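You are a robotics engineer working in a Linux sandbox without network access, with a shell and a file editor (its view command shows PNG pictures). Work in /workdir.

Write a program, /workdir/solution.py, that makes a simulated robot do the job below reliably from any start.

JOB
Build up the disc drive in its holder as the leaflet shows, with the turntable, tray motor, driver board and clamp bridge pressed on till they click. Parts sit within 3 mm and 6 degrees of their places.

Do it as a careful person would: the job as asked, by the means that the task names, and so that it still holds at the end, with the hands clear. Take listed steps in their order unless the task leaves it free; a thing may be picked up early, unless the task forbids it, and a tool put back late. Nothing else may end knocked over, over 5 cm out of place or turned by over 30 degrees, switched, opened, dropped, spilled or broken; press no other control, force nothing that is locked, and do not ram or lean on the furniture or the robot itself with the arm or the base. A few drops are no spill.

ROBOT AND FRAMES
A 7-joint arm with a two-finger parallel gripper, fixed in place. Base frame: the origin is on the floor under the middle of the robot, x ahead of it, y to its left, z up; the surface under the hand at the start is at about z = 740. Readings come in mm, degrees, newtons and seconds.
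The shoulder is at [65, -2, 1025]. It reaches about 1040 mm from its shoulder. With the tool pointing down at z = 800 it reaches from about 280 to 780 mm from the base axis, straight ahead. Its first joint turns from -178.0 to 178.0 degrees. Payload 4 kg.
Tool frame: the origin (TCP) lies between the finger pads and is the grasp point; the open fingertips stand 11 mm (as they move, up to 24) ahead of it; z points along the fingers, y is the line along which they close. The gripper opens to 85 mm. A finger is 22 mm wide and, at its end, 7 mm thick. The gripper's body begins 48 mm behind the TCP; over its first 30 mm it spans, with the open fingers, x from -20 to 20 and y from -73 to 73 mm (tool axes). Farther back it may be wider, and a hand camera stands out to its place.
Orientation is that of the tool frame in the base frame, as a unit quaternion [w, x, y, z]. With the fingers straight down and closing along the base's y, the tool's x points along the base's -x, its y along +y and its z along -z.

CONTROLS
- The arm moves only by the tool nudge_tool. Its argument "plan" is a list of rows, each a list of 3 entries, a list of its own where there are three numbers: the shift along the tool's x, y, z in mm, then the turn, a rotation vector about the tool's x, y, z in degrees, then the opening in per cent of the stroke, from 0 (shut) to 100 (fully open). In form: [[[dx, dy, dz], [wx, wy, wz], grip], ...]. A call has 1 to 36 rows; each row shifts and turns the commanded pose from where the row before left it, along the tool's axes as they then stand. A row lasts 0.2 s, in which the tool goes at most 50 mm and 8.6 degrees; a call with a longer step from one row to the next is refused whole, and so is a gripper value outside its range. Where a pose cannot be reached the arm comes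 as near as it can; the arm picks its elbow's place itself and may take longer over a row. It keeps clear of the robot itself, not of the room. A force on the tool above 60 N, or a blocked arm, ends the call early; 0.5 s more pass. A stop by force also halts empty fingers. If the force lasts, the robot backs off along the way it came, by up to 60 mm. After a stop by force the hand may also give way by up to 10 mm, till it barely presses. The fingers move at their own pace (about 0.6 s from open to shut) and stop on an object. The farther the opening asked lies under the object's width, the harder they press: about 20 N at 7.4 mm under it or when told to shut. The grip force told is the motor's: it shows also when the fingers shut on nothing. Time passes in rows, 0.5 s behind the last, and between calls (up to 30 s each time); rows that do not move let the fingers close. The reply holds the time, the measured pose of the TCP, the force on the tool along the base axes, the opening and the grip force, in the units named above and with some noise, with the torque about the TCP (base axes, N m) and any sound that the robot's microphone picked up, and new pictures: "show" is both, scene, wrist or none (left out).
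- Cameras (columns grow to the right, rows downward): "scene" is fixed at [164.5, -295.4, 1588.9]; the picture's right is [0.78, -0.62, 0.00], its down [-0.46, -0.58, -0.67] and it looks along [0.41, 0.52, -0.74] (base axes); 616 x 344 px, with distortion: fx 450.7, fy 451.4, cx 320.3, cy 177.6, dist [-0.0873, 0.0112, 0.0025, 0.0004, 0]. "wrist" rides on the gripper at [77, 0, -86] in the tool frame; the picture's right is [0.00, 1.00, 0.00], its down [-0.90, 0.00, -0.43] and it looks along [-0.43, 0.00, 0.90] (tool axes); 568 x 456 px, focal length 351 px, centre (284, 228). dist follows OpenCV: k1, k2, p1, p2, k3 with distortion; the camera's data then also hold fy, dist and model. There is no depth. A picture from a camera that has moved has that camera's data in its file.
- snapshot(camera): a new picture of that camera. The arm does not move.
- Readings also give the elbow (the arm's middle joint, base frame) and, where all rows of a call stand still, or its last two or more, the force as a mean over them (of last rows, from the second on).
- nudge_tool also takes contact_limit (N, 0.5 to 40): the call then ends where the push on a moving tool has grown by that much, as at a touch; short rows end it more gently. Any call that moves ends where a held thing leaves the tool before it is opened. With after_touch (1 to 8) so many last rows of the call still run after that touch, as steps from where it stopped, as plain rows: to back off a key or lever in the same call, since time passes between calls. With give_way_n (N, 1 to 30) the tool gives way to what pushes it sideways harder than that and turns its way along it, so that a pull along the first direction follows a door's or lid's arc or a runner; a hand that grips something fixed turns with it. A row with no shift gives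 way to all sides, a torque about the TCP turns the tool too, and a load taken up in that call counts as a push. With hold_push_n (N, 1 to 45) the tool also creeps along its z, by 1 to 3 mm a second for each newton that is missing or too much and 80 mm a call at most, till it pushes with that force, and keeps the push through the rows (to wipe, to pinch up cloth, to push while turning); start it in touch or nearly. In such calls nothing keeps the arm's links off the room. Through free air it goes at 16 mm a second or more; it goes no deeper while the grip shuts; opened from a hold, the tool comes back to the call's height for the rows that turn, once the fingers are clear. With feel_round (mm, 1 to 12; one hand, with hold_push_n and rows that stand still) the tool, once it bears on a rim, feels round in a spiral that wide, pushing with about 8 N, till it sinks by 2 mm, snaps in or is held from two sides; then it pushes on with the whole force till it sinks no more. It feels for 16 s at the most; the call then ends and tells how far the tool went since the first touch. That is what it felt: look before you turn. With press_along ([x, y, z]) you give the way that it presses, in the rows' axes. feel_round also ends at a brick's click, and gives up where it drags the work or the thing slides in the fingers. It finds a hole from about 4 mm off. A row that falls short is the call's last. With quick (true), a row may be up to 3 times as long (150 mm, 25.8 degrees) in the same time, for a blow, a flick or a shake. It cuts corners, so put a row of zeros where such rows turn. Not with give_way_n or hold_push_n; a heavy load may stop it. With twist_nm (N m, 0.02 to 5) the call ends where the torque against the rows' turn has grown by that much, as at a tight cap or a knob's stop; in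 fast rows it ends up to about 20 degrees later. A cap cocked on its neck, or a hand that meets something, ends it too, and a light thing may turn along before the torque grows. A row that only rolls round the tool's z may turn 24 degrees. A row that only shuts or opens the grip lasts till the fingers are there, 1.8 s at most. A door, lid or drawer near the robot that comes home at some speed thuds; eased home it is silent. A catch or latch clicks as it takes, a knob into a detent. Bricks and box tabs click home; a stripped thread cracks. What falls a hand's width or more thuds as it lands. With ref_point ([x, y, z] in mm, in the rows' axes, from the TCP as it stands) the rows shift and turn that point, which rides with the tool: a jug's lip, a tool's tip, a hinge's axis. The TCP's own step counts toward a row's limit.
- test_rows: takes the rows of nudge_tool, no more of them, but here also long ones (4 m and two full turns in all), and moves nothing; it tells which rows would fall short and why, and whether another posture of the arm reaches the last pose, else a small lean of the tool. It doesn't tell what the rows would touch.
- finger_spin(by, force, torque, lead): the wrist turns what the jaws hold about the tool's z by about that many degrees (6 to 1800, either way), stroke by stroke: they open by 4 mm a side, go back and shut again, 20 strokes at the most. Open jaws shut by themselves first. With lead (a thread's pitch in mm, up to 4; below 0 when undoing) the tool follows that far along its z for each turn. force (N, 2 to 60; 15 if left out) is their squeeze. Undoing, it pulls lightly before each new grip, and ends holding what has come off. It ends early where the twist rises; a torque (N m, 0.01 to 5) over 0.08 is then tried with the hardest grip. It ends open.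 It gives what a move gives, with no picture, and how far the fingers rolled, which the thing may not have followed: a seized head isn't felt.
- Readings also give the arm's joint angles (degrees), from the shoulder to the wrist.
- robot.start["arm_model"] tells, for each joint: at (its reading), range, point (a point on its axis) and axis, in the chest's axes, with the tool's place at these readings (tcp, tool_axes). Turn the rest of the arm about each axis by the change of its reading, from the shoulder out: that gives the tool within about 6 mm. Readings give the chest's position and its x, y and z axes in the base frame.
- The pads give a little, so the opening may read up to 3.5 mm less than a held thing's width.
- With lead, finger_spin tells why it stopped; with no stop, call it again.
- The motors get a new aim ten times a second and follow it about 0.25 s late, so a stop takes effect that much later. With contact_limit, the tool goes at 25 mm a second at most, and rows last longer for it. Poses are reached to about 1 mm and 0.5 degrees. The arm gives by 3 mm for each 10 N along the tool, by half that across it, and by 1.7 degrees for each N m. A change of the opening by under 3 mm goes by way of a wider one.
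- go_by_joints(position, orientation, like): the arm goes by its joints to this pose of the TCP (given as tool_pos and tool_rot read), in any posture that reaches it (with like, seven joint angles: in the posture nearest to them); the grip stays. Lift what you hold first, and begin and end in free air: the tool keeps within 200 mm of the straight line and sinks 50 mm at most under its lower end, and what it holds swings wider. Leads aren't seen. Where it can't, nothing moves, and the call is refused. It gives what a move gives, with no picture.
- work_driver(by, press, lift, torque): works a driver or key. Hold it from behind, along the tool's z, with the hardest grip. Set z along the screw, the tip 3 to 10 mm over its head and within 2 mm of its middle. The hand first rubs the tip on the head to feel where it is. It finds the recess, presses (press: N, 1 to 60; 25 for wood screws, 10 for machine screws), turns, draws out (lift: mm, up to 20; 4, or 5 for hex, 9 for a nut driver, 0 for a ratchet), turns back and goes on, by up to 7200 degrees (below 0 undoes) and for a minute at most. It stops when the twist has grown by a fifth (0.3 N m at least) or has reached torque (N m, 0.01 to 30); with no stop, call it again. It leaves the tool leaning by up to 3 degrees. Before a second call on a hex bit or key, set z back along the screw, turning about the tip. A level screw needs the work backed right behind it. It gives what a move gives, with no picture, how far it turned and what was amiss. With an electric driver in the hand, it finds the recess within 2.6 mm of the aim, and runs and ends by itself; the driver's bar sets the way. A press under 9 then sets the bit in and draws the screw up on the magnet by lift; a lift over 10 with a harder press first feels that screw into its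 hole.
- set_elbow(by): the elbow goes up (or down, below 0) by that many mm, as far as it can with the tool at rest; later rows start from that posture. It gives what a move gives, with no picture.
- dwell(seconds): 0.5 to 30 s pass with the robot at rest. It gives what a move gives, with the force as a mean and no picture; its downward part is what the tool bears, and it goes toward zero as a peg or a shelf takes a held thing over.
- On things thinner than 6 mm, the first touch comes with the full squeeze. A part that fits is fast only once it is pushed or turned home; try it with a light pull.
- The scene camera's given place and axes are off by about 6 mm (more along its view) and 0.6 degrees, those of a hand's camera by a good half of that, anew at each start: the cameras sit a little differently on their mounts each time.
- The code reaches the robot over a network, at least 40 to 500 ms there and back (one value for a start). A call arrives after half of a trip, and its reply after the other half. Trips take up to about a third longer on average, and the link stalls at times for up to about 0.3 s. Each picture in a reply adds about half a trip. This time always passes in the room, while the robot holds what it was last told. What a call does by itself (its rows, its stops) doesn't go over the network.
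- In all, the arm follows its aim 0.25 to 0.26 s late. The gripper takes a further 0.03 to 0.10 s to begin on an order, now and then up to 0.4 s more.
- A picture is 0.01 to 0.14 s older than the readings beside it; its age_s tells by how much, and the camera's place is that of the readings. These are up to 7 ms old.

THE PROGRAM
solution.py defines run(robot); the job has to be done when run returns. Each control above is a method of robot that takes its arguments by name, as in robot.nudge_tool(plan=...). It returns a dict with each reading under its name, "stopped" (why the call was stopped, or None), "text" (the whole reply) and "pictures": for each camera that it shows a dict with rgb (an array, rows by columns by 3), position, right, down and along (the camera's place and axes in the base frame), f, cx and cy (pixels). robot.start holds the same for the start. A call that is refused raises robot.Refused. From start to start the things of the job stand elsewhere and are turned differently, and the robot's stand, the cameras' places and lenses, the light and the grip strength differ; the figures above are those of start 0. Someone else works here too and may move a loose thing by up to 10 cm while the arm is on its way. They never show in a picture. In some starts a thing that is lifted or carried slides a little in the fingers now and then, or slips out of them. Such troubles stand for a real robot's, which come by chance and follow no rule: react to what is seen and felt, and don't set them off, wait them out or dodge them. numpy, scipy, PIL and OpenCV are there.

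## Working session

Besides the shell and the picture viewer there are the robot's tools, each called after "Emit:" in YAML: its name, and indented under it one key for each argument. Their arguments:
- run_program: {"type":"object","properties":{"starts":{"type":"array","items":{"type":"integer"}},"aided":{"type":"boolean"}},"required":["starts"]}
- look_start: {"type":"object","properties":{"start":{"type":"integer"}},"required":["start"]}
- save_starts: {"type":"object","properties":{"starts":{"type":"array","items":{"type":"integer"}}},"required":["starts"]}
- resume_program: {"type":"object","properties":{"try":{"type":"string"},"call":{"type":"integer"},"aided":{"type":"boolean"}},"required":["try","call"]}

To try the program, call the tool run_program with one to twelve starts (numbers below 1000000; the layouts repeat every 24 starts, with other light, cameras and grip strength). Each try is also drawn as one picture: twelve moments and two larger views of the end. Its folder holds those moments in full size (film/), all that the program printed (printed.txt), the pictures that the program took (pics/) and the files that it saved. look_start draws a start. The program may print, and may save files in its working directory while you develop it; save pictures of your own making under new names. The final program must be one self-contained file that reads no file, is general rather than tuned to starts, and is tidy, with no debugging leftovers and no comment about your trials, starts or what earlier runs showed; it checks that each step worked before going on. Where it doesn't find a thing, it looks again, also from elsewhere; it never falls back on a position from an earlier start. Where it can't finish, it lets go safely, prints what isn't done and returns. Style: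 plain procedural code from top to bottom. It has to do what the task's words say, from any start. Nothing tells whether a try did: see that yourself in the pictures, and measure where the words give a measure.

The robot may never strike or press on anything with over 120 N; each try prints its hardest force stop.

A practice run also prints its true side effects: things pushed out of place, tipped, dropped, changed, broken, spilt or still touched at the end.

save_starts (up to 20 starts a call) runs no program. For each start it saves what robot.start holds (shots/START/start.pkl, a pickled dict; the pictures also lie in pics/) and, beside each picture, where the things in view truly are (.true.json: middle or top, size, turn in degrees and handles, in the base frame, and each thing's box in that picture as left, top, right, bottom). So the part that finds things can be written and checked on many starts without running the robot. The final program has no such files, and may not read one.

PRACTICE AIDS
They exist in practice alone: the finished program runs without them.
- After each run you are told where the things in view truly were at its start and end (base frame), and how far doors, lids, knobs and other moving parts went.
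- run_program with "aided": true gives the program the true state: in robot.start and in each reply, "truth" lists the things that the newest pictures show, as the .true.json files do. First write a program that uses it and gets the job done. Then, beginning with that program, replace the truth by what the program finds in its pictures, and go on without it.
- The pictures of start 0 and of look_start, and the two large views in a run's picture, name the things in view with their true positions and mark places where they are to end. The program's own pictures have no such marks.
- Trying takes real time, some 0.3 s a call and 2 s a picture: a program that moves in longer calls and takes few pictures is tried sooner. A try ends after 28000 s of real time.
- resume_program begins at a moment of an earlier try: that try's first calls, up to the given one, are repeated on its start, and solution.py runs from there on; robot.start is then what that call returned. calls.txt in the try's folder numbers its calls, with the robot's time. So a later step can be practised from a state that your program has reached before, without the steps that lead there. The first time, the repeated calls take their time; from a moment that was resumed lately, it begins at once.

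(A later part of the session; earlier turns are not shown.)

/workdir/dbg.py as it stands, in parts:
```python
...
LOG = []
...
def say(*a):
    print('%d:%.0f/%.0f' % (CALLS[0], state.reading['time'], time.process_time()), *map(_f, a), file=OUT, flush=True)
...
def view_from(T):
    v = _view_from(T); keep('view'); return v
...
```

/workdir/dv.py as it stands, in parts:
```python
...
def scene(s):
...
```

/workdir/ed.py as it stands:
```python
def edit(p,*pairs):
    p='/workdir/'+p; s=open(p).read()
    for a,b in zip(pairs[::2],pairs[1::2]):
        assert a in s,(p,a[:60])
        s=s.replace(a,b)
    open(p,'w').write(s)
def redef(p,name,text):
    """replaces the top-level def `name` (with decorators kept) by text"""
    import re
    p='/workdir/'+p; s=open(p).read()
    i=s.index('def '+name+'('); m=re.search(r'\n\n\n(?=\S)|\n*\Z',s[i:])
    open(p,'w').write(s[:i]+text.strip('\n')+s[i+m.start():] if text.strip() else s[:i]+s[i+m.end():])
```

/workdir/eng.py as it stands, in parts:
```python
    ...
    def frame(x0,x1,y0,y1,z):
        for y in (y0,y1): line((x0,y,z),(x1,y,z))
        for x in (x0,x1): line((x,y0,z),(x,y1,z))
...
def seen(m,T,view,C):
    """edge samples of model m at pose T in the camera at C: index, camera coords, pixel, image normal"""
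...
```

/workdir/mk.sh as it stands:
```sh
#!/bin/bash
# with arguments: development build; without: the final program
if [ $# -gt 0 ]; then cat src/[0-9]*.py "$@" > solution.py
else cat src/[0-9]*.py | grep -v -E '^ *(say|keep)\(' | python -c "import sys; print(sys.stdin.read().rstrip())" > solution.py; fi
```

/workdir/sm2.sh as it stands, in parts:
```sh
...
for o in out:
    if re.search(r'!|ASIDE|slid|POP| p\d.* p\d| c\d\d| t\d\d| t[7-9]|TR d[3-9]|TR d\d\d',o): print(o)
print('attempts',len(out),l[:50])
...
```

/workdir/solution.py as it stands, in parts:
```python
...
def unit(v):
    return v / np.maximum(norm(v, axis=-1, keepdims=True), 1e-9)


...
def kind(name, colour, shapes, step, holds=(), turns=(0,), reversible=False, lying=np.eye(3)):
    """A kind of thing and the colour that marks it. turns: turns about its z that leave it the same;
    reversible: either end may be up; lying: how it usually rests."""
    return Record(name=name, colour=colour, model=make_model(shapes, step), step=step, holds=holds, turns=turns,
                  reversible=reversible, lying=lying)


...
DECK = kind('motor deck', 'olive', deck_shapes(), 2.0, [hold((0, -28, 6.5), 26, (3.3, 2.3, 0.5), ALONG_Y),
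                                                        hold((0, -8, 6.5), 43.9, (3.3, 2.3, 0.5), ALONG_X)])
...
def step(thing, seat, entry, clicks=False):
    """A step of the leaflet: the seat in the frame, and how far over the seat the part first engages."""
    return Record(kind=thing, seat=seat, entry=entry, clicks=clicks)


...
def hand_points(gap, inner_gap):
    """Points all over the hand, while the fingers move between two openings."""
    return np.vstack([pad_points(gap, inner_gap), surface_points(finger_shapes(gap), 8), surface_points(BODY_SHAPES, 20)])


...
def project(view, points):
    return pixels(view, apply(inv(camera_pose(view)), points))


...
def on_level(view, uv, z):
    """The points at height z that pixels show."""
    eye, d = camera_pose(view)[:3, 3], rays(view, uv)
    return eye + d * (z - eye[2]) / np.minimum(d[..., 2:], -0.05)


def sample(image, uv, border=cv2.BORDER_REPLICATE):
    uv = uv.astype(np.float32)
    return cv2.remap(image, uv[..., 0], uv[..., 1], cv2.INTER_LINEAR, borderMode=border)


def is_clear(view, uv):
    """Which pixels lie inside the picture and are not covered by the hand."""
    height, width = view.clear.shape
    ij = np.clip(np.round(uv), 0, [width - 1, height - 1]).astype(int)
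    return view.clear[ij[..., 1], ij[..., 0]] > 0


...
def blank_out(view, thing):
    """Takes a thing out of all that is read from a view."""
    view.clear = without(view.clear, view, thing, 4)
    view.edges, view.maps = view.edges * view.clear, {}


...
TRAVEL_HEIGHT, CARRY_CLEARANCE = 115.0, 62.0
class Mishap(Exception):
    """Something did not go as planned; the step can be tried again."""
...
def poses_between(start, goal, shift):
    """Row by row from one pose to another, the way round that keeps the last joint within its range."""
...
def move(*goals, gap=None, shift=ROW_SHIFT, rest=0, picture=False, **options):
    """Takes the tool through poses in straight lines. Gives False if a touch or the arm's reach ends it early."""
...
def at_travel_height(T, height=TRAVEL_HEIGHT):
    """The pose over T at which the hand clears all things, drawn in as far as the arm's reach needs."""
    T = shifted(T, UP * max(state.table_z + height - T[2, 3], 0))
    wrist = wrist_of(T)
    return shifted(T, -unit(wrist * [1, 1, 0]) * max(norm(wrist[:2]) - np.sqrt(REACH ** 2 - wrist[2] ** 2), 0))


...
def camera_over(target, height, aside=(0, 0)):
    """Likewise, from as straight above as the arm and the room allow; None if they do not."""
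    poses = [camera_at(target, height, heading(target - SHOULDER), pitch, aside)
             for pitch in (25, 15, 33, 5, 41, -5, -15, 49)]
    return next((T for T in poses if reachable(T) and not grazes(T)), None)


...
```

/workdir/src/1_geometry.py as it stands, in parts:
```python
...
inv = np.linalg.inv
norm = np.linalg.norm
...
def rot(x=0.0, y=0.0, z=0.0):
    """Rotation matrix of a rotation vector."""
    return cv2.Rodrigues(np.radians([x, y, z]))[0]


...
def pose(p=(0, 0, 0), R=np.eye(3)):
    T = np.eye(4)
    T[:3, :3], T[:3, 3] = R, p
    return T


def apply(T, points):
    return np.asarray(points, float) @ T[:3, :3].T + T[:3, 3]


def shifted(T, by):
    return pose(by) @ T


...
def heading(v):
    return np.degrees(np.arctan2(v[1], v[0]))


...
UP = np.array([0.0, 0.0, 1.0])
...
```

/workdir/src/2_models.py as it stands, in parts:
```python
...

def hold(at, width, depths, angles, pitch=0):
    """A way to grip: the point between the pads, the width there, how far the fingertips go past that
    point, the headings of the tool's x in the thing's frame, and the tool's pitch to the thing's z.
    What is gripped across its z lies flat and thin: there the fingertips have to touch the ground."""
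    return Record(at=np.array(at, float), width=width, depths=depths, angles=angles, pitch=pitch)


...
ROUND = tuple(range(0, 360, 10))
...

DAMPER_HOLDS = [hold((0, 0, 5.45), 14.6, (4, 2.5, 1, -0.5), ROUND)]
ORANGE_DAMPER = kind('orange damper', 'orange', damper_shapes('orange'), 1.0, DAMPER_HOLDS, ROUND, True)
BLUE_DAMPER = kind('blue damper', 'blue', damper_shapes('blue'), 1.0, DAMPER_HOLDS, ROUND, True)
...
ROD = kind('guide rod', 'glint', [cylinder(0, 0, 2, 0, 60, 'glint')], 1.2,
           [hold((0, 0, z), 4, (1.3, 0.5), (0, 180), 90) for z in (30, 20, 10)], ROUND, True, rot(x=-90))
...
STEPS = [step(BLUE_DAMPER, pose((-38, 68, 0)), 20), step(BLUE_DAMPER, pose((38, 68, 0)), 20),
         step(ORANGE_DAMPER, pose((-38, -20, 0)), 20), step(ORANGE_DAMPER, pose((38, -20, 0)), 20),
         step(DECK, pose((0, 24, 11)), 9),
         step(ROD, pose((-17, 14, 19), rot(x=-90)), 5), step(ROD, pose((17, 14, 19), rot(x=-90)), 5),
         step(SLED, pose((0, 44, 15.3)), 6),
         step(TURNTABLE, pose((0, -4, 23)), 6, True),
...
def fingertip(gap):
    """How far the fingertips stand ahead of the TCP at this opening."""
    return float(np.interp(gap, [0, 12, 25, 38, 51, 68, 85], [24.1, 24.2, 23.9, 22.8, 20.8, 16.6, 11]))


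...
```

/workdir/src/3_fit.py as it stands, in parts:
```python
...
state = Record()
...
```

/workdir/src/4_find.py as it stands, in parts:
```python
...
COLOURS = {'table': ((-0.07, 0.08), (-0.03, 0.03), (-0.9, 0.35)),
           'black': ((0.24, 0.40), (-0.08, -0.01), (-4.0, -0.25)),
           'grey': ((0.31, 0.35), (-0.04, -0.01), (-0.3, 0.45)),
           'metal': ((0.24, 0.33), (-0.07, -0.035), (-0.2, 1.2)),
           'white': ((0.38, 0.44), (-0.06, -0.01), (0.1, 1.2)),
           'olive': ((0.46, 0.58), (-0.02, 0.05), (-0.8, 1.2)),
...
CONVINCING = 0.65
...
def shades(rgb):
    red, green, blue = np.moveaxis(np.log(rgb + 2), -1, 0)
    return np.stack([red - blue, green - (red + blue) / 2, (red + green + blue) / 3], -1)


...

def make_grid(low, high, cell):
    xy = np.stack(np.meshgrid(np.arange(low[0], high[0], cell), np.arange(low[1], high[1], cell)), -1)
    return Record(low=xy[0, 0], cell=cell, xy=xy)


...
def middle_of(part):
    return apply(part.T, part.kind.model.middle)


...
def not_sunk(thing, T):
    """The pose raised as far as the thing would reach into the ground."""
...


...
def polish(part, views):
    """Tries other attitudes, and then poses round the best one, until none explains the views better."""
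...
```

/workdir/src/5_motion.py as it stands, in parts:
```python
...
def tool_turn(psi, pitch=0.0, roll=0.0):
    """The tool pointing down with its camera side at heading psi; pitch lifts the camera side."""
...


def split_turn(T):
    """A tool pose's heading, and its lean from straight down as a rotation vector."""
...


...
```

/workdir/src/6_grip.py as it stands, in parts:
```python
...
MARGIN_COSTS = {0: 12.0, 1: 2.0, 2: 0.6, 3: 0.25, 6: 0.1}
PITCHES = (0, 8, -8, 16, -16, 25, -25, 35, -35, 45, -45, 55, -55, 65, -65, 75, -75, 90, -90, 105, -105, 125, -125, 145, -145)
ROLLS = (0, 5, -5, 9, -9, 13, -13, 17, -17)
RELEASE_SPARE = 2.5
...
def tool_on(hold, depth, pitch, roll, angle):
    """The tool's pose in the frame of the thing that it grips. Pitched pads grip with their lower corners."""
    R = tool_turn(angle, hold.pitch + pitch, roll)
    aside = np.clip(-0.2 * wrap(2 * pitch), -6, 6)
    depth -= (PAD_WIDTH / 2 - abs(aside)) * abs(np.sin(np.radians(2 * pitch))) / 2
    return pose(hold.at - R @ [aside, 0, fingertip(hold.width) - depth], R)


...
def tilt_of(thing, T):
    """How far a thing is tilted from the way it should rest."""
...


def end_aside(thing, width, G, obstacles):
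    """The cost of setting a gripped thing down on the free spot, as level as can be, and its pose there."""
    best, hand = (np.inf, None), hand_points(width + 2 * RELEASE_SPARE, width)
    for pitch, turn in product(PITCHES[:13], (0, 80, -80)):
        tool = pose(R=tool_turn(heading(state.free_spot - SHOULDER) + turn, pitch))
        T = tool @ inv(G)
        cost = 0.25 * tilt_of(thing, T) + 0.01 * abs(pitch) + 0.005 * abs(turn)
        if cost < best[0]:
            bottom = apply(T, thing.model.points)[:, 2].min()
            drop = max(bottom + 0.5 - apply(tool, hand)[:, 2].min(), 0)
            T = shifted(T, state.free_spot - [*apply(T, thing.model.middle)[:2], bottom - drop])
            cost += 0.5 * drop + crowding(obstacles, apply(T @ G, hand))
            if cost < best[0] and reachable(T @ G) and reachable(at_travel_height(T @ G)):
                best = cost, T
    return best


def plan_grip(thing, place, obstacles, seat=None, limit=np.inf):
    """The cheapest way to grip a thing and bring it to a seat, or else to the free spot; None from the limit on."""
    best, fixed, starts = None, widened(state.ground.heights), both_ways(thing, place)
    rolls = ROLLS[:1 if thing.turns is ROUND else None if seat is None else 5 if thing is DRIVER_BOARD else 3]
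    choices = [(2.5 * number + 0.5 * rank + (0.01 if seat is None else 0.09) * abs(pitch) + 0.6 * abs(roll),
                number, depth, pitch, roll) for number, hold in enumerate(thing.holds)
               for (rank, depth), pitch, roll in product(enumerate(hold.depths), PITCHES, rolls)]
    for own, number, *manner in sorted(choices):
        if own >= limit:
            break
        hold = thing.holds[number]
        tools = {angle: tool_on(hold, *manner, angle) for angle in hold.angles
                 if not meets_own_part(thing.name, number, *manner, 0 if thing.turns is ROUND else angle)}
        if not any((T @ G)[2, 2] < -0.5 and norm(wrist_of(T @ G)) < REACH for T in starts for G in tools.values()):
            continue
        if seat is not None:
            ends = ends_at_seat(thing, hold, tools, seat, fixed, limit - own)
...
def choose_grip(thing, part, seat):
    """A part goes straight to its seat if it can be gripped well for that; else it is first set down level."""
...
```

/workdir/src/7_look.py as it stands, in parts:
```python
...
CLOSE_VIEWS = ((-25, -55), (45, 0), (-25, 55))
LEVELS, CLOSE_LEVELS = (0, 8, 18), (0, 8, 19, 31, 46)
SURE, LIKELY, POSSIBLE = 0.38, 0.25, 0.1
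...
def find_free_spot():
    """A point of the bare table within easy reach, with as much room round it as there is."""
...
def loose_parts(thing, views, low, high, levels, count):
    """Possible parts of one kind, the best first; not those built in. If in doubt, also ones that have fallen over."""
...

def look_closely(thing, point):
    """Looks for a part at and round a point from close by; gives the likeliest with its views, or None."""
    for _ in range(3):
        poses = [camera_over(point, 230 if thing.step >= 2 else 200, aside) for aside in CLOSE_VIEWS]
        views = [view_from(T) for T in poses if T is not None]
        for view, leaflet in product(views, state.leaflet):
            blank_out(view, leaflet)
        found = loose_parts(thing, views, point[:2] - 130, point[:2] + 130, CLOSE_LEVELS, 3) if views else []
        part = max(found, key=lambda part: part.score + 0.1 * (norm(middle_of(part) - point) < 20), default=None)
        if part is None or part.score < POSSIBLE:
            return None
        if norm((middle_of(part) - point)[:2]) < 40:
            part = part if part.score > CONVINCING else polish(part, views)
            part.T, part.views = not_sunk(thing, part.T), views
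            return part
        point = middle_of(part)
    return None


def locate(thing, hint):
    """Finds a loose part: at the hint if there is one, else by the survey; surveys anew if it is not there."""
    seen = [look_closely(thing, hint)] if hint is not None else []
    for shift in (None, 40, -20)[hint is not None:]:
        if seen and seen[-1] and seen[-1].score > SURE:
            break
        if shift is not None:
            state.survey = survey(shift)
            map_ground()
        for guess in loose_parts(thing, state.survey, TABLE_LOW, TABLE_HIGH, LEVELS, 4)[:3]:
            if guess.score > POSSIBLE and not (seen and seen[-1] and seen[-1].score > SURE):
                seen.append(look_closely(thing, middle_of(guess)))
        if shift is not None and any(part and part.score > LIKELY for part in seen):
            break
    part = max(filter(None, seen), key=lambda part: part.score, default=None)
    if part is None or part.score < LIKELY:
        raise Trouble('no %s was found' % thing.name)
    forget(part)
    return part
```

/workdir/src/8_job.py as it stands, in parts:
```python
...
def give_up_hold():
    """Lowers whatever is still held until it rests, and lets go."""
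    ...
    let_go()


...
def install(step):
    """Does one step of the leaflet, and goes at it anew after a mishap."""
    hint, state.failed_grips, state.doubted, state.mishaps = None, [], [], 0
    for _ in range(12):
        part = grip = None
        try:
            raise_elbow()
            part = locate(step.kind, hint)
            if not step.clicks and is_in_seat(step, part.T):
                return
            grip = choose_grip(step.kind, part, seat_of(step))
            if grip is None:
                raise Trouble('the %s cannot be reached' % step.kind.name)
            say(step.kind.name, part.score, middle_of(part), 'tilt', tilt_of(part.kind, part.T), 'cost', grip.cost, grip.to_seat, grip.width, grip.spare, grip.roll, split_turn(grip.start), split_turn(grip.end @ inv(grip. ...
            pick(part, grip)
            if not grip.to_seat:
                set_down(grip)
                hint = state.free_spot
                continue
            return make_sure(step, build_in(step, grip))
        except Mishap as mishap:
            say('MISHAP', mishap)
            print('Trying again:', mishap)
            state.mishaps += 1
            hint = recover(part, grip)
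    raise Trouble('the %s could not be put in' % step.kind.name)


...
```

View /workdir/v/a.png

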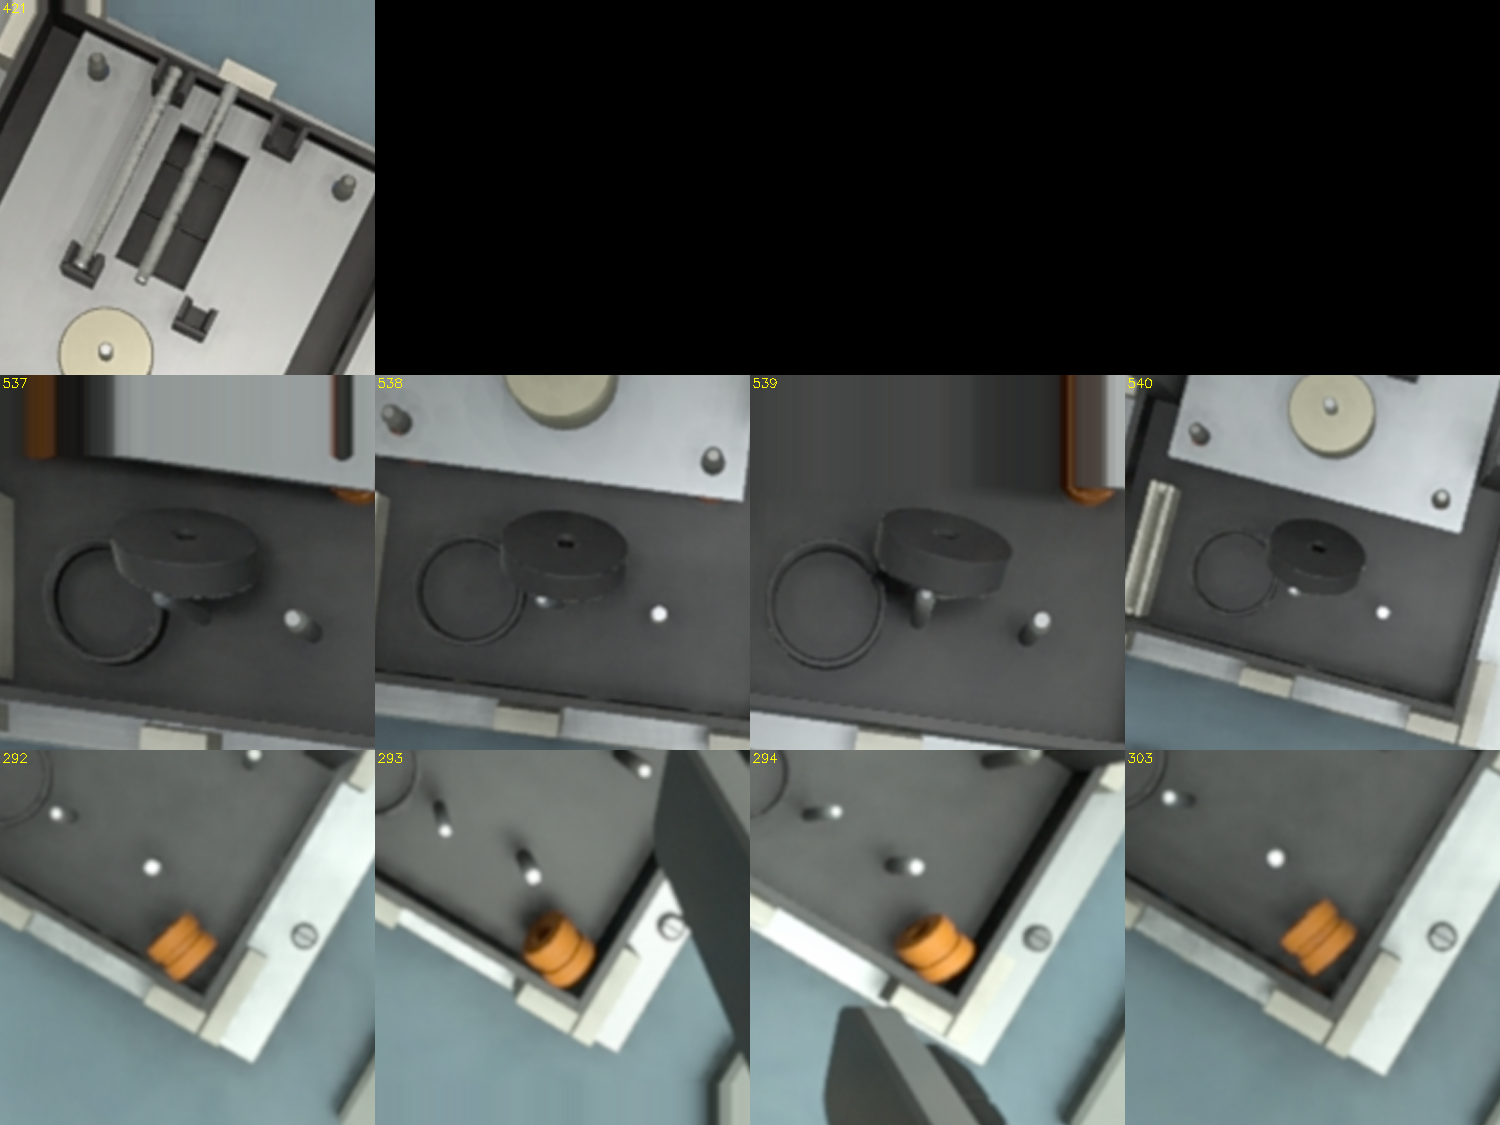

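```bash
cd /workdir; export OMP_NUM_THREADS=1 OPENBLAS_NUM_THREADS=1; cp -r src old/src_021; cat ed.py; cat > e1.py <<'E'
from ed import *
edit('src/2_models.py',
'''def hold(at, width, depths, angles, pitch=0):
    """A way to grip: the point between the pads, the width there, how far the fingertips go past that
    point, the headings of the tool's x in the thing's frame, and the tool's pitch to the thing's z.
    What is gripped across its z lies flat and thin: there the fingertips have to touch the ground."""
    return Record(at=np.array(at, float), width=width, depths=depths, angles=angles, pitch=pitch)
''','''def hold(at, width, depths, angles, pitch=0, roll=0):
    """A way to grip: the point between the pads, the width there, how far the fingertips go past that
    point, the headings of the tool's x in the thing's frame, and the tool's pitch and roll to its z.
    A pitch is for what lies flat and thin, where the fingertips have to touch the ground."""
    return Record(at=np.array(at, float), width=width, depths=depths, angles=angles, pitch=pitch, roll=roll)
''',
'''DAMPER_HOLDS = [hold((0, 0, 5.45), 14.6, (4, 2.5, 1, -0.5), ROUND)]''',
'''DAMPER_HOLDS = [hold((0, 0, 5.45), 14.6, (4, 2.5, 1, -0.5), ROUND),
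                hold((0, 0, 5.45), 10.9, (3, 0, -2.8), ROUND, roll=90)]''')
edit('src/6_grip.py',
'''PITCHES = (0, 8, -8, 16, -16, 25, -25, 35, -35, 45, -45, 55, -55, 65, -65, 75, -75, 90, -90, 105, -105, 125, -125, 145, -145)
''','''PITCHES = (0, *(a * p for p in (8, 16, 25, 35, 45, 55, 65, 75, 85, 95, 105, 125, 145, 164, 179) for a in (1, -1)))
''',
'''    R = tool_turn(angle, hold.pitch + pitch, roll)
''','''    R = tool_turn(angle, hold.pitch + pitch, hold.roll + roll)
''',
'''def end_aside(''','''def tilt_cost(thing, tilt):
    """The cost of letting go of a tilted thing: small as long as it will fall onto its base."""
    points = thing.model.points
    base = points[points[:, 2] < 0.1, :2].max(0).min()
    steady = 15 if thing is ROD else heading((thing.model.middle[2], base))
    return np.interp(tilt, (0, steady - 15, steady, 180), (0, 2, 8, 24))


def end_aside(''',
'''        cost = 0.25 * tilt_of(thing, T) + 0.01''','''        cost = tilt_cost(thing, tilt_of(thing, T)) + 0.01''',
'''               for (rank, depth), pitch, roll in product(enumerate(hold.depths), PITCHES, rolls)]
''','''               for (rank, depth), pitch, roll in product(enumerate(hold.depths), PITCHES, rolls)
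               if not (hold.roll and pitch) and (rank < 2 or abs(pitch) < 30 or hold.pitch)]
''')
E
python e1.py; sed -i 's/steady = 15 if thing is ROD/steady = 20 if thing is ROD/' src/6_grip.py; (python t23.py 0 & python t23.py 1; wait) 2>&1 | cut -c1-200
```

```text
def edit(p,*pairs):
    p='/workdir/'+p; s=open(p).read()
    for a,b in zip(pairs[::2],pairs[1::2]):
        assert a in s,(p,a[:60])
        s=s.replace(a,b)
    open(p,'w').write(s)
def redef(p,name,text):
    """replaces the top-level def `name` (with decorators kept) by text"""
    import re
    p='/workdir/'+p; s=open(p).read()
    i=s.index('def '+name+'('); m=re.search(r'\n\n\n(?=\S)|\n*\Z',s[i:])
    open(p,'w').write(s[:i]+text.strip('\n')+s[i+m.start():] if text.strip() else s[:i]+s[i+m.end():])
double gear 50 ASIDE c0.7 w34 lean 50>0 res 0 drop 0 | ASIDE c0.6 w34 lean 42>8 res 0 drop 0 | ASIDE c0.6 w34 lean 50>0 res 0 drop 0 2s
double gear 180 ASIDE c17.3 w34 lean 35>55 res 90 drop 0 | ASIDE c17.3 w34 lean 35>55 res 90 drop 0 | ASIDE c17.3 w34 lean 35>55 res 90 drop 0 5s
large gear 180 ASIDE c13.8 w38 lean 55>45 res 80 drop -0 | ASIDE c13.8 w38 lean 55>45 res 80 drop -0 | ASIDE c13.8 w38 lean 55>45 res 80 drop -0 3s
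turntable 180 ASIDE c12.0 w29 lean 55>45 res 80 drop -0 | ASIDE c12.0 w29 lean 55>45 res 80 drop -0 | ASIDE c12.0 w29 lean 55>45 res 80 drop -0 3s
double gear 90 ASIDE c1.5 w34 lean 55>35 res 0 drop 0 | ASIDE c1.9 w34 lean 35>55 res 0 drop 0 | ASIDE c1.4 w34 lean 55>35 res 0 drop 0 6s
disc clamper 180 ASIDE c15.3 w26 lean 55>45 res 80 drop 0 | ASIDE c15.3 w26 lean 55>45 res 80 drop 0 | ASIDE c15.3 w26 lean 55>45 res 80 drop 0 5s
large gear 90 ASIDE c4.0 w38 lean 55>35 res 0 drop 0 | ASIDE c4.5 w38 lean 45>45 res 0 drop 0 | ASIDE c3.9 w38 lean 55>35 res 0 drop 0 10s
tray motor 137 ASIDE c7.7 w24 lean 42>55 res 40 drop 3 | ASIDE c7.6 w24 lean 42>55 res 40 drop 3 | ASIDE c7.8 w24 lean 42>55 res 40 drop 3 10s
turntable 90 ASIDE c1.5 w29 lean 55>35 res 0 drop 0 | ASIDE c2.1 w29 lean 35>45 res 10 drop 0 | ASIDE c1.4 w29 lean 55>35 res 0 drop 0 9s
disc clamper 90 ASIDE c2.0 w26 lean 35>55 res 0 drop 0 | ASIDE c1.9 w26 lean 35>55 res 0 drop 0 | ASIDE c2.0 w26 lean 45>45 res 0 drop 0 11s
blue damper 90 ASIDE c3.1 w15 lean 15>55 res 20 drop 0 | ASIDE c2.9 w15 lean 15>55 res 20 drop 0 | ASIDE c3.0 w15 lean 15>55 res 20 drop 0 18s
tray motor 180 ASIDE c13.9 w24 lean 55>45 res 80 drop 0 | ASIDE c13.9 w24 lean 55>45 res 80 drop 0 | ASIDE c13.9 w24 lean 55>45 res 80 drop 0 6s
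laser sled 90 ASIDE c5.0 w46 lean 25>55 res 10 drop -0 | ASIDE c4.9 w46 lean 25>55 res 10 drop -0 | ASIDE c5.0 w46 lean 25>45 res 20 drop 0 5s
laser sled 180 ASIDE c15.2 w22 lean 35>55 res 90 drop 0 | ASIDE c13.6 w22 lean 55>45 res 80 drop 0 | ASIDE c15.3 w22 lean 35>55 res 90 drop 0 36s
driver board 78 seat c9.7 w36 lean 23>55 | seat c7.7 w36 lean 33>45 | ASIDE c11.1 w36 lean 13>55 res 10 drop 0 40s
driver board 90 ASIDE c15.2 w36 lean 8>45 res 37 drop 0 | seat c10.4 w36 lean 35>55 | seat c10.2 w36 lean 35>55 66s
```

```bash
cd /workdir; export OMP_NUM_THREADS=1 OPENBLAS_NUM_THREADS=1; cat > t25.py <<'E'
# offline: plans for dampers lying in the frame
from dv import *
L,TR,F,V=scene(12); state.survey=V; state.free_spot=find_free_spot(); state.failed_grips=[]
import dv; dv.unknown_heights=lambda p,v: state.ground.heights
K=BLUE_DAMPER; st=STEPS[0]
cases=[((51,-72),30,90),((53,-73.5),90,90),((51.5,0),0,90),((53.5,-30),90,90),((16,-66),20,90),((10,-73.5),90,90),((46.5,68),0,90),((51.8,-73.8),0,0),((51.8,30),0,0),((16,-73.8),0,0),((-36,-58),0,90),((48,-20),0,0)]
for xy,yaw,tilt in cases[int(sys.argv[1])::2]:
    t=time.time(); R=rot(z=yaw)@rot(x=tilt)
    T=F@pose((*xy,0),R)@pose(-K.model.middle); T=shifted(T,UP*(F[2,3]-apply(T,K.model.points)[:,2].min()))
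    g=choose_grip(K,Record(kind=K,T=T,views=[]),F@st.seat)
    print(xy,yaw,tilt,'NONE' if g is None else '%s c%.1f w%.0f/%d lean %.0f>%.0f at %s%s'%('seat' if g.to_seat else 'ASIDE',g.cost,g.width,g.spare,norm(split_turn(g.start)[1]),norm(split_turn(g.end@inv(g.in_hand))[1]),(g.at-[0,0,fingertip(g.width)]).round(1),'' if g.to_seat else ' res %.0f drop %.0f'%(tilt_of(K,g.end),apply(g.end,K.model.points)[:,2].min()-state.table_z)),'%.0fs'%(time.time()-t),flush=True)
E
(python t25.py 0 & python t25.py 1; wait) 2>&1 | cut -c1-200
```

```text
(53, -73.5) 90 90 ASIDE c16.3 w11/6 lean 0>0 at [0.  0.  2.8] res 90 drop -0 3s
(51, -72) 30 90 ASIDE c16.9 w11/6 lean 0>0 at [0.  0.  2.8] res 90 drop -0 5s
(53.5, -30) 90 90 ASIDE c52.7 w11/6 lean 20>0 at [-0.   0.   2.8] res 90 drop -0 4s
(51.5, 0) 0 90 ASIDE c95.5 w15/6 lean 27>55 at [-6.  -0.  -0.6] res 10 drop 0 5s
(10, -73.5) 90 90 ASIDE c17.0 w11/6 lean 0>0 at [0.  0.  2.8] res 90 drop -0 3s
(16, -66) 20 90 ASIDE c23.3 w11/3 lean 40>0 at [-0.   0.   2.8] res 90 drop -0 5s
(46.5, 68) 0 90 ASIDE c17.6 w11/6 lean 0>0 at [-0.   0.   2.8] res 90 drop -0 3s
(51.8, -73.8) 0 0 seat c34.1 w15/6 lean 25>25 at [-6.   0.   2.4] 8s
(51.8, 30) 0 0 seat c5.7 w15/3 lean 16>16 at [ 6.  -0.   1.8] 2s
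(16, -73.8) 0 0 seat c4.3 w15/6 lean 16>16 at [ 6.  -0.   1.8] 2s
(-36, -58) 0 90 ASIDE c16.2 w11/6 lean 10>0 at [0. 0. 0.] res 90 drop -0 5s
(48, -20) 0 0 seat c51.4 w15/6 lean 25>25 at [-6.  -0.   2.4] 8s
```

```bash
cd /workdir; export OMP_NUM_THREADS=1 OPENBLAS_NUM_THREADS=1; cat > e1.py <<'E'
from ed import *
edit('src/4_find.py','''def make_grid(''','''def change_map(view, before):
    """How much each pixel differs from an earlier view from nearly the same place, from 0 to 1."""
    uv = np.stack(np.meshgrid(*map(np.arange, view.clear.shape[::-1])), -1)
    uv = project(before, on_level(view, uv, state.table_z + 20))
    new, old = (shades(cv2.GaussianBlur(image, (0, 0), 0.8) + 8) for image in (view.image, sample(before.image, uv)))
    new -= np.median(new - old, (0, 1))
    around = np.ones((3, 3))
    excess = (new - np.clip(new, cv2.erode(old, around), cv2.dilate(old, around))) / (0.06, 0.04, 0.06)
    return np.float32((1 - np.exp(-np.square(excess).sum(2))) * view.clear * is_clear(before, uv))


def make_grid(''')
redef('src/7_look.py','look_closely','''
def views_round(point, height):
    """Three views of a point from close by."""
    poses = [camera_over(point, height, aside) for aside in CLOSE_VIEWS]
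    return [view_from(T) for T in poses if T is not None]


def refined(part, views):
    """A part that has been found, fitted as well as the views allow."""
    part = part if part.score > CONVINCING else polish(part, views)
    part.T, part.views = not_sunk(part.kind, part.T), views
    return part


def look_closely(thing, point):
    """Looks for a part at and round a point from close by; gives the likeliest with its views, or None."""
    for _ in range(3):
        views = views_round(point, 230 if thing.step >= 2 else 200)
        for view, other in product(views, state.leaflet + [part for part in state.placed if part.kind is thing]):
            blank_out(view, other)
        found = loose_parts(thing, views, point[:2] - 130, point[:2] + 130, CLOSE_LEVELS, 3) if views else []
        part = max(found, key=lambda part: part.score + 0.1 * (norm(middle_of(part) - point) < 20), default=None)
        if part is None or part.score < POSSIBLE:
            return None
        if norm((middle_of(part) - point)[:2]) < 40:
            return refined(part, views)
        point = middle_of(part)
    return None


def view_frame():
    return views_round(state.frame.T[:3, 3], 215)


def look_in_frame(thing):
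    """Looks for a part that has fallen into the frame, by what has changed there since the step began."""
    views, middle = view_frame(), state.frame.T[:2, 3]
    for view, before in zip(views, state.frame_views):
        view.maps = dict.fromkeys(COLOURS, change_map(view, before))
    found = loose_parts(thing, views, middle - 110, middle + 110, CLOSE_LEVELS[1:], 3)
    part = refined(found[0], views) if found and found[0].score > POSSIBLE else None
    for view in views:
        view.maps = {}
    return part
''')
edit('src/7_look.py','''    seen = [look_closely(thing, hint)] if hint is not None else []
''','''    seen = [look_closely(thing, hint)] if hint is not None else []
    if state.mishaps and not (seen[-1] and seen[-1].score > SURE):
        seen.append(look_in_frame(thing))
''')
edit('src/8_job.py','''    hint, state.failed_grips, state.doubted, state.mishaps = None, [], [], 0
''','''    hint, state.failed_grips, state.doubted, state.mishaps = None, [], [], 0
    state.frame_views = view_frame()
''')
E
python e1.py
cat > x2.py <<'E'


# experiment: parts slip out as in a natural carry, most of them over the frame; truth helps if one is not found
_DROPS = {}
_PLAN = eval(open('/workdir/drops.txt').read())
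_build_in = build_in
def build_in(step, grip):
    n = _DROPS[id(step)] = _DROPS.get(id(step), 0) + 1
    if n > _PLAN.get(step.kind.name, _PLAN['other']): return _build_in(step, grip)
    rng = np.random.default_rng(int(state.frame.T[1, 3] * 1000) + len(state.placed) + 100 * n)
    goal = shifted(grip.end @ inv(grip.in_hand), UP * (step.entry + 14))
    points = np.vstack([apply(grip.in_hand, grip.kind.model.points), hand_points(grip.width, grip.width)])
    h = CARRY_CLEARANCE + max(-(points @ T[2, :3]).min() for T in (state.tool, goal))
    a, b = at_travel_height(state.tool, h), at_travel_height(goal, h)
    way = poses_between(a, b, 10)
    inside = [(abs(apply(inv(state.frame.T), apply(T, grip.at))[:2]) < (62, 84)).all() for T in way]
    want = rng.uniform() < _PLAN['inside']
    T = way[rng.choice([k for k in range(len(way)) if inside[k] == want] or [0])]
    ahead = unit((b[:3, 3] - a[:3, 3]) * [1, 1, 0])
    move(a, shifted(T, -ahead * 25), shift=20)
    move(shifted(state.tool, ahead * 60), gap=grip.width + 14, shift=20)
    say('NOTE dropped', 'IN' if want else 'OUT')
    raise Mishap('test drop')
def _truth_of(thing):
    same = [t for t in state.reading.get('truth') or [] if t['name'] == thing.name and all(norm(middle_of(p) - t['centre']) > 4 for p in state.placed if p.kind is thing)]
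    return same
_view_frame = view_frame
def view_frame():
    v = _view_frame()
    for e in LOG[-len(v):]: e['tag'] = 'frame'; e['placed'] = len(state.placed); e['mishaps'] = state.mishaps
    return v
_lif = look_in_frame
def look_in_frame(thing):
    p = _lif(thing); say('NOTE change', *((p.score, middle_of(p)) if p else ()))
    return p
_recover = recover
def recover(part, grip):
    p = _recover(part, grip)
    if state.mishaps == 1 and norm(p[:2] - state.frame.T[:2, 3]) < 130: view_frame()
    return p
_install2 = install
def install(step):
    try: _install2(step)
    except Trouble as t:
        say('TROUBLE', t); give_up_hold()
        if step.kind in (DECK, ROD) or 'damper' in step.kind.name: raise
E
echo "{'other':1,'inside':0.7}" > drops.txt; sh mk.sh dbg.py x2.py; python -c "import ast;ast.parse(open('solution.py').read())"
```

```text
(no output)
```

Emit:
run_program:
  starts: [2,5,7,11]
  aided: true

```text
start 2: the program ran to its end; ended at 2248 s after 779 calls; force stops 0; side effects: none; picture: runs/022_start2/film.png
truly, at the start (base frame, mm): orange damper middle [653.0, -40.0, 753.0], turned -48.0 degrees; orange damper middle [711.0, -192.0, 745.0], turned -39.0 degrees; blue damper middle [421.0, 61.0, 745.0], turned -159.0 degrees; blue damper middle [593.0, 6.0, 753.0], turned -164.0 degrees; motor deck middle [481.0, 402.0, 761.0], turned 118.0 degrees; guide rod middle [541.0, -174.0, 747.0], turned -12.0 degrees; guide rod middle [564.0, -78.0, 750.0], turned 99.0 degrees; laser sled middle [741.0, 157.0, 748.0], turned 108.0 degrees; large gear middle [434.0, 133.0, 746.0], turned 4.0 degrees; double gear middle [418.0, -101.0, 749.0], turned 97.0 degrees; disc clamper middle [438.0, -22.0, 749.0], turned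 -59.0 degrees; turntable middle [528.0, 52.0, 746.0], turned -95.0 degrees; tray motor middle [627.0, 25.0, 757.0], turned -176.0 degrees; driver board middle [708.0, -116.0, 762.0], turned -88.0 degrees; clamp bridge middle [609.0, 397.0, 762.0], turned -64.0 degrees; red plug middle [475.0, -256.0, 746.0], turned 90.0 degrees
truly, at the end (base frame, mm): motor deck middle [593.0, 151.0, 768.0], turned -90.0 degrees; guide rod middle [610.0, 146.0, 763.0], turned -90.0 degrees; guide rod middle [565.0, -85.0, 750.0], turned -80.0 degrees; laser sled middle [741.0, 157.0, 748.0], turned 108.0 degrees; large gear middle [434.0, 133.0, 746.0], turned 4.0 degrees; double gear middle [418.0, -101.0, 749.0], turned 97.0 degrees; disc clamper middle [438.0, -22.0, 749.0], turned -59.0 degrees; turntable middle [528.0, 52.0, 746.0], turned -95.0 degrees; tray motor middle [627.0, 25.0, 757.0], turned -176.0 degrees; driver board middle [708.0, -116.0, 762.0], turned -88.0 degrees; clamp bridge middle [609.0, 397.0, 762.0], turned -64.0 degrees; drive frame middle [570.0, 150.0, 770.0], turned -90.0 degrees; parts board middle [621.0, -62.0, 751.0], turned -88.0 degrees; parts board middle [550.0, 369.0, 749.0], turned -64.0 degrees; disc drive leaflet middle [887.0, 164.0, 873.0], turned -91.0 degrees; white plug middle [516.0, -242.0, 746.0], turned 90.0 degrees
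Trying again: test drop
Trying again: test drop
Trying again: test drop
Trying again: test drop
Trying again: the fingers met something on the way down
Trying again: the fingers met something on the way down
Trying again: the fingers met something on the way down
Trying again: the fingers met something on the way down
Trying again: the fingers met something on the way down
Trying again: the fingers met something on the way down
Trying again: the fingers met something on the way down
Trying again: test drop
Trying again: the guide rod is not between the fingers
Trying again: the guide rod is not between the fingers
Trying again: test drop
Trying again: the guide rod is not between the fingers
Stopped, because no guide rod was found. Not built in: guide rod, guide rod, laser sled, turntable, large gear, tray motor, double gear, driver board, clamp bridge, disc clamper.

start 5: the program ran to its end; ended at 803 s after 330 calls; force stops 0; side effects: none; picture: runs/022_start5/film.png
truly, at the start (base frame, mm): orange damper middle [610.0, 52.0, 753.0], turned -98.0 degrees; orange damper middle [700.0, 246.0, 745.0], turned -90.0 degrees; blue damper middle [781.0, -95.0, 745.0], turned -11.0 degrees; blue damper middle [689.0, -80.0, 745.0], turned -23.0 degrees; motor deck middle [523.0, 430.0, 764.0], turned 166.0 degrees; guide rod middle [584.0, -118.0, 742.0], turned 137.0 degrees; guide rod middle [339.0, 98.0, 742.0], turned 40.0 degrees; laser sled middle [371.0, -59.0, 748.0], turned 119.0 degrees; large gear middle [336.0, 139.0, 746.0], turned -32.0 degrees; double gear middle [409.0, 122.0, 749.0], turned 164.0 degrees; disc clamper middle [655.0, 66.0, 757.0], turned -25.0 degrees; turntable middle [785.0, 7.0, 746.0], turned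 152.0 degrees; tray motor middle [502.0, 157.0, 754.0], turned 63.0 degrees; driver board middle [686.0, 2.0, 762.0], turned -89.0 degrees; clamp bridge middle [630.0, 500.0, 762.0], turned -78.0 degrees; orange plug middle [598.0, -140.0, 746.0], turned 90.0 degrees
truly, at the end (base frame, mm): orange damper middle [567.0, 217.0, 753.0], turned -73.0 degrees; orange damper middle [700.0, 246.0, 745.0], turned -90.0 degrees; blue damper middle [638.0, 212.0, 753.0], turned -35.0 degrees; blue damper middle [638.0, 288.0, 753.0], turned 1.0 degrees; motor deck middle [523.0, 430.0, 764.0], turned 166.0 degrees; guide rod middle [584.0, -118.0, 742.0], turned 137.0 degrees; guide rod middle [339.0, 98.0, 742.0], turned 40.0 degrees; laser sled middle [371.0, -59.0, 748.0], turned 119.0 degrees; large gear middle [336.0, 139.0, 746.0], turned -32.0 degrees; double gear middle [409.0, 122.0, 749.0], turned 164.0 degrees; disc clamper middle [655.0, 66.0, 757.0], turned -25.0 degrees; turntable middle [785.0, 7.0, 746.0], turned 152.0 degrees; tray motor middle [502.0, 157.0, 754.0], turned 63.0 degrees; driver board middle [686.0, 2.0, 762.0], turned -89.0 degrees; clamp bridge middle [630.0, 500.0, 762.0], turned -78.0 degrees; drive frame middle [570.0, 250.0, 770.0], turned -90.0 degrees
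Trying again: test drop
Trying again: test drop
Trying again: test drop
Trying again: the fingers met something on the way down
Trying again: the fingers met something on the way down
Trying again: the fingers met something on the way down
Trying again: the fingers met something on the way down
Trying again: the fingers met something on the way down
Trying again: the fingers met something on the way down
Trying again: the fingers met something on the way down
Trying again: the fingers met something on the way down
Trying again: the fingers met something on the way down
Trying again: the fingers met something on the way down
Trying again: the fingers met something on the way down
Stopped, because the orange damper could not be put in. Not built in: orange damper, orange damper, motor deck, guide rod, guide rod, laser sled, turntable, large gear, tray motor, double gear, driver board, clamp bridge, disc clamper.

start 7: the program ran to its end; ended at 669 s after 297 calls; force stops 0; side effects: none; picture: runs/022_start7/film.png
truly, at the start (base frame, mm): orange damper middle [441.0, -11.0, 745.0], turned -41.0 degrees; orange damper middle [618.0, -177.0, 745.0], turned 11.0 degrees; blue damper middle [655.0, -249.0, 745.0], turned -10.0 degrees; blue damper middle [789.0, -78.0, 745.0], turned 16.0 degrees; motor deck middle [533.0, 395.0, 764.0], turned 113.0 degrees; guide rod middle [752.0, 23.0, 742.0], turned -31.0 degrees; guide rod middle [544.0, -67.0, 750.0], turned 178.0 degrees; laser sled middle [415.0, 48.0, 748.0], turned 79.0 degrees; large gear middle [521.0, -154.0, 753.0], turned 29.0 degrees; double gear middle [368.0, 210.0, 749.0], turned 60.0 degrees; disc clamper middle [749.0, 157.0, 749.0], turned -68.0 degrees; turntable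 middle [522.0, 44.0, 752.0], turned -179.0 degrees; tray motor middle [697.0, 139.0, 750.0], turned -160.0 degrees; driver board middle [680.0, -112.0, 762.0], turned -90.0 degrees; clamp bridge middle [693.0, 347.0, 762.0], turned -91.0 degrees; parts board middle [595.0, -55.0, 751.0], turned -90.0 degrees
truly, at the end (base frame, mm): orange damper middle [445.0, 70.0, 747.0], turned 13.0 degrees; orange damper middle [549.0, 189.0, 753.0], turned 97.0 degrees; blue damper middle [637.0, 112.0, 753.0], turned -172.0 degrees; blue damper middle [638.0, 189.0, 753.0], turned -30.0 degrees; motor deck middle [533.0, 395.0, 764.0], turned 113.0 degrees; guide rod middle [752.0, 23.0, 742.0], turned -31.0 degrees; guide rod middle [544.0, -67.0, 750.0], turned 178.0 degrees; laser sled middle [415.0, 48.0, 748.0], turned 79.0 degrees; large gear middle [521.0, -154.0, 753.0], turned 29.0 degrees; double gear middle [368.0, 210.0, 749.0], turned 60.0 degrees; disc clamper middle [749.0, 157.0, 749.0], turned -68.0 degrees; turntable middle [522.0, 44.0, 752.0], turned -179.0 degrees; tray motor middle [697.0, 139.0, 750.0], turned -160.0 degrees; driver board middle [680.0, -112.0, 762.0], turned -90.0 degrees; clamp bridge middle [693.0, 347.0, 762.0], turned -91.0 degrees; drive frame middle [570.0, 151.0, 770.0], turned -90.0 degrees
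Trying again: test drop
Trying again: test drop
Trying again: test drop
Trying again: test drop
Stopped, because no orange damper was found. Not built in: orange damper, motor deck, guide rod, guide rod, laser sled, turntable, large gear, tray motor, double gear, driver board, clamp bridge, disc clamper.

start 11: the program ran to its end; ended at 1273 s after 482 calls; force stops 0; side effects: none; picture: runs/022_start11/film.png
truly, at the start (base frame, mm): orange damper middle [787.0, -141.0, 745.0], turned 35.0 degrees; orange damper middle [791.0, 181.0, 745.0], turned -98.0 degrees; blue damper middle [492.0, 201.0, 745.0], turned 31.0 degrees; blue damper middle [534.0, 99.0, 749.0], turned 60.0 degrees; motor deck middle [540.0, 416.0, 767.0], turned 47.0 degrees; guide rod middle [536.0, -3.0, 750.0], turned -91.0 degrees; guide rod middle [600.0, -153.0, 742.0], turned 46.0 degrees; laser sled middle [616.0, -55.0, 755.0], turned -172.0 degrees; large gear middle [843.0, 36.0, 746.0], turned -130.0 degrees; double gear middle [713.0, -17.0, 757.0], turned 97.0 degrees; disc clamper middle [693.0, -123.0, 749.0], turned -15.0 degrees; turntable middle [637.0, 99.0, 751.0], turned -17.0 degrees; tray motor middle [528.0, -84.0, 757.0], turned -28.0 degrees; driver board middle [730.0, -62.0, 762.0], turned -90.0 degrees; clamp bridge middle [639.0, 378.0, 762.0], turned -123.0 degrees; red plug middle [525.0, -206.0, 746.0], turned 90.0 degrees
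truly, at the end (base frame, mm): orange damper middle [600.0, 162.0, 753.0], turned -130.0 degrees; motor deck middle [645.0, 201.0, 768.0], turned -90.0 degrees; guide rod middle [665.0, 218.0, 767.0], turned -163.0 degrees; guide rod middle [645.0, 127.0, 747.0], turned 106.0 degrees; laser sled middle [616.0, -55.0, 755.0], turned -172.0 degrees; large gear middle [843.0, 36.0, 746.0], turned -130.0 degrees; double gear middle [713.0, -17.0, 757.0], turned 97.0 degrees; disc clamper middle [693.0, -123.0, 749.0], turned -15.0 degrees; turntable middle [637.0, 99.0, 751.0], turned -17.0 degrees; tray motor middle [528.0, -84.0, 757.0], turned -28.0 degrees; driver board middle [730.0, -62.0, 762.0], turned -90.0 degrees; clamp bridge middle [639.0, 378.0, 762.0], turned -123.0 degrees; drive frame middle [620.0, 200.0, 770.0], turned -90.0 degrees; parts board middle [645.0, -5.0, 751.0], turned -90.0 degrees; parts board middle [585.0, 414.0, 749.0], turned -123.0 degrees; white plug middle [566.0, -192.0, 746.0], turned 90.0 degrees
Trying again: test drop
Trying again: test drop
Trying again: test drop
Trying again: test drop
Trying again: the fingers met something on the way down
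Trying again: test drop
Trying again: test drop
Trying again: the guide rod is not between the fingers
Stopped, because no guide rod was found. Not built in: guide rod, laser sled, turntable, large gear, tray motor, double gear, driver board, clamp bridge, disc clamper.
```

```bash
cd /workdir; sed -i "s/re.search(r'!|ASIDE|slid|POP/re.search(r'!|ASIDE|change|slid|POP/" sm2.sh; ./sm2.sh 022 | cut -c1-190
```

```text
== runs/022_start11
80 damper s.71 (534,98,749) t35 TR d1 t39/35 c1 ASIDE l27>8
230 deck s.72 (540,416,767) t0 TR d1 t0/0 c0 seat l0>0 dn7 !235 fingers met something on way down
240 deck s.82 (540,416,767) t0 TR d1 t0/0 c3 seat l0>0 dropped IN change 0.20 [584.76 281.64 784.35]
288 deck s.75 (578,293,777) t25 TR d1 t25/25 c2 seat l25>0 ok?0.82
311 rod s.88 (599,-153,742) t0 TR d1 t67/90 c0 seat l0>0 dn-0 dropped IN change
365 rod s.45 (535,-3,751) t5 TR d1 t0/95 c0 seat l5>0 dn-1 !372 guide rod is not between fingers
378 rod s.48 (535,-6,750) t0 TR d1 t67/90 c3 seat l8>8 ok?True !476 TROUBLE no guide rod was found !478 TROUBLE no guide rod was found
attempts 15 478:1265/395 TROUBLE no guide rod was found
== runs/022_start2
103 damper s.72 (409,42,745) t0 TR d1 t180/0 c2 seat l8>8 ok?0.71
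165 damper s.81 (711,-192,745) t0 TR d1 t0/0 c2 seat l0>0 dropped IN change 0.20 [549.36 36.8 748.83]
220 damper s.37 (549,38,747) t89 TR d1 t90/89 c81 ASIDE l21>55 dn21 !227 fingers met something on way down
233 damper s.38 (549,38,748) t90 TR d1 t90/90 c65 ASIDE l21>55 dn20 !240 fingers met something on way down
245 damper s.39 (549,38,748) t89 TR d1 t90/91 c93 ASIDE l24>55 dn22 !252 fingers met something on way down change 0.18 [551.14 38.36 749.05]
290 damper s.35 (549,38,748) t89 TR d1 t90/91 c84 ASIDE l21>55 dn21 !297 fingers met something on way down change 0.19 [551.21 38.44 749.11]
342 damper s.36 (549,38,748) t89 TR d1 t90/89 c83 ASIDE l21>55 dn20 !349 fingers met something on way down change 0.20 [550.41 38.8 749.33]
396 damper s.36 (549,38,747) t89 TR d1 t90/89 c97 ASIDE l21>55 dn21 !403 fingers met something on way down change 0.19 [551.06 38.51 749.11]
443 damper s.38 (549,38,748) t90 TR d1 t90/90 c94 ASIDE l21>55 dn20 !450 fingers met something on way down change 0.19 [550.56 38.18 749.06]
492 damper s.38 (549,38,747) t90 TR d1 t90/90 c102 ASIDE l10>0 slid 2.00 1.27 change 0.18 [633.43 184.83 771.42]
534 damper s.40 (370,229,747) t90 TR d0 t90/90 c3 ASIDE l15>55
572 deck s.78 (481,402,760) t12 TR d1 t13/12 c1 seat l12>0 dropped IN
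593 deck s.46 (583,241,778) t35 TR d1 t36/35 c1 seat l35>0 ok?0.83
617 rod s.46 (541,-174,748) t10 TR d1 t74/100 c1 seat l10>0 EMPTY !624 guide rod is not between fingers
631 rod s.46 (541,-174,749) t11 TR d2 t90/101 c0 seat l11>0 EMPTY !638 guide rod is not between fingers
645 rod s.44 (545,-176,748) t10 TR d2 t149/100 c3 seat l15>25 dropped IN change
687 rod s.51 (563,-78,750) t0 TR d1 t0/90 c0 seat l0>0 EMPTY !694 guide rod is not between fingers change !773 TROUBLE no guide rod was found !775 TROUBLE no guide rod was found
attempts 23 775:2240/583 TROUBLE no guide rod was found
== runs/022_start5
58 damper s.58 (644,201,755) t89 TR d0 t90/89 c58 ASIDE l1>0
73 damper s.57 (358,254,747) t90 TR d0 t90/90 c3 ASIDE l15>55
132 damper s.63 (668,141,755) t88 TR d0 t90/92 c3 ASIDE l23>55
192 damper s.68 (568,217,753) t0 TR d1 t0/0 c31 seat l0>0 dn15 !199 fingers met something on way down
204 damper s.71 (568,217,753) t0 TR d1 t0/0 c31 seat l0>0 dn15 !211 fingers met something on way down
217 damper s.72 (568,217,753) t0 TR d1 t0/0 c34 seat l0>0 dn15 !224 fingers met something on way down
230 damper s.70 (568,217,753) t0 TR d1 t0/0 c32 seat l0>0 dn14 !236 fingers met something on way down
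242 damper s.70 (568,217,753) t0 TR d1 t0/0 c35 seat l8>8 dn12 !249 fingers met something on way down
255 damper s.70 (568,217,753) t0 TR d1 t0/0 c36 seat l8>8 dn11 !262 fingers met something on way down
268 damper s.69 (568,217,753) t0 TR d1 t0/0 c38 seat l35>35 dn9 !275 fingers met something on way down
281 damper s.67 (568,217,753) t0 TR d1 t0/0 c39 seat l35>35 dn9 !288 fingers met something on way down
293 damper s.66 (568,217,753) t0 TR d1 t0/0 c42 seat l35>35 dn9 !300 fingers met something on way down
306 damper s.70 (568,217,753) t0 TR d1 t0/0 c43 seat l35>35 dn9 !313 fingers met something on way down
318 damper s.70 (568,217,753) t0 TR d1 t0/0 c43 seat l0>0 dn15 !322 fingers met something on way down !324 TROUBLE orange damper could not be put in !326 TROUBLE orange damper could not be p
attempts 19 326:796/190 TROUBLE the orange damper could not be
== runs/022_start7
85 damper s.67 (655,-249,745) t0 TR d1 t0/0 c56 seat l16>16 dropped OUT
103 damper s.38 (654,-256,748) t87 TR d1 t90/93 c115 ASIDE l10>0
119 damper s.52 (418,308,747) t89 TR d0 t90/91 c3 ASIDE l16>55 slid 6.00 1.83
135 damper s.72 (421,305,745) t0 TR d1 t180/0 c2 seat l8>8 ok?0.62
199 damper s.69 (441,-11,745) t0 TR d1 t0/0 c1 seat l0>0 dropped IN change !291 TROUBLE no orange damper was found !293 TROUBLE no orange damper was found
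attempts 9 293:663/158 TROUBLE no orange damper was found
```

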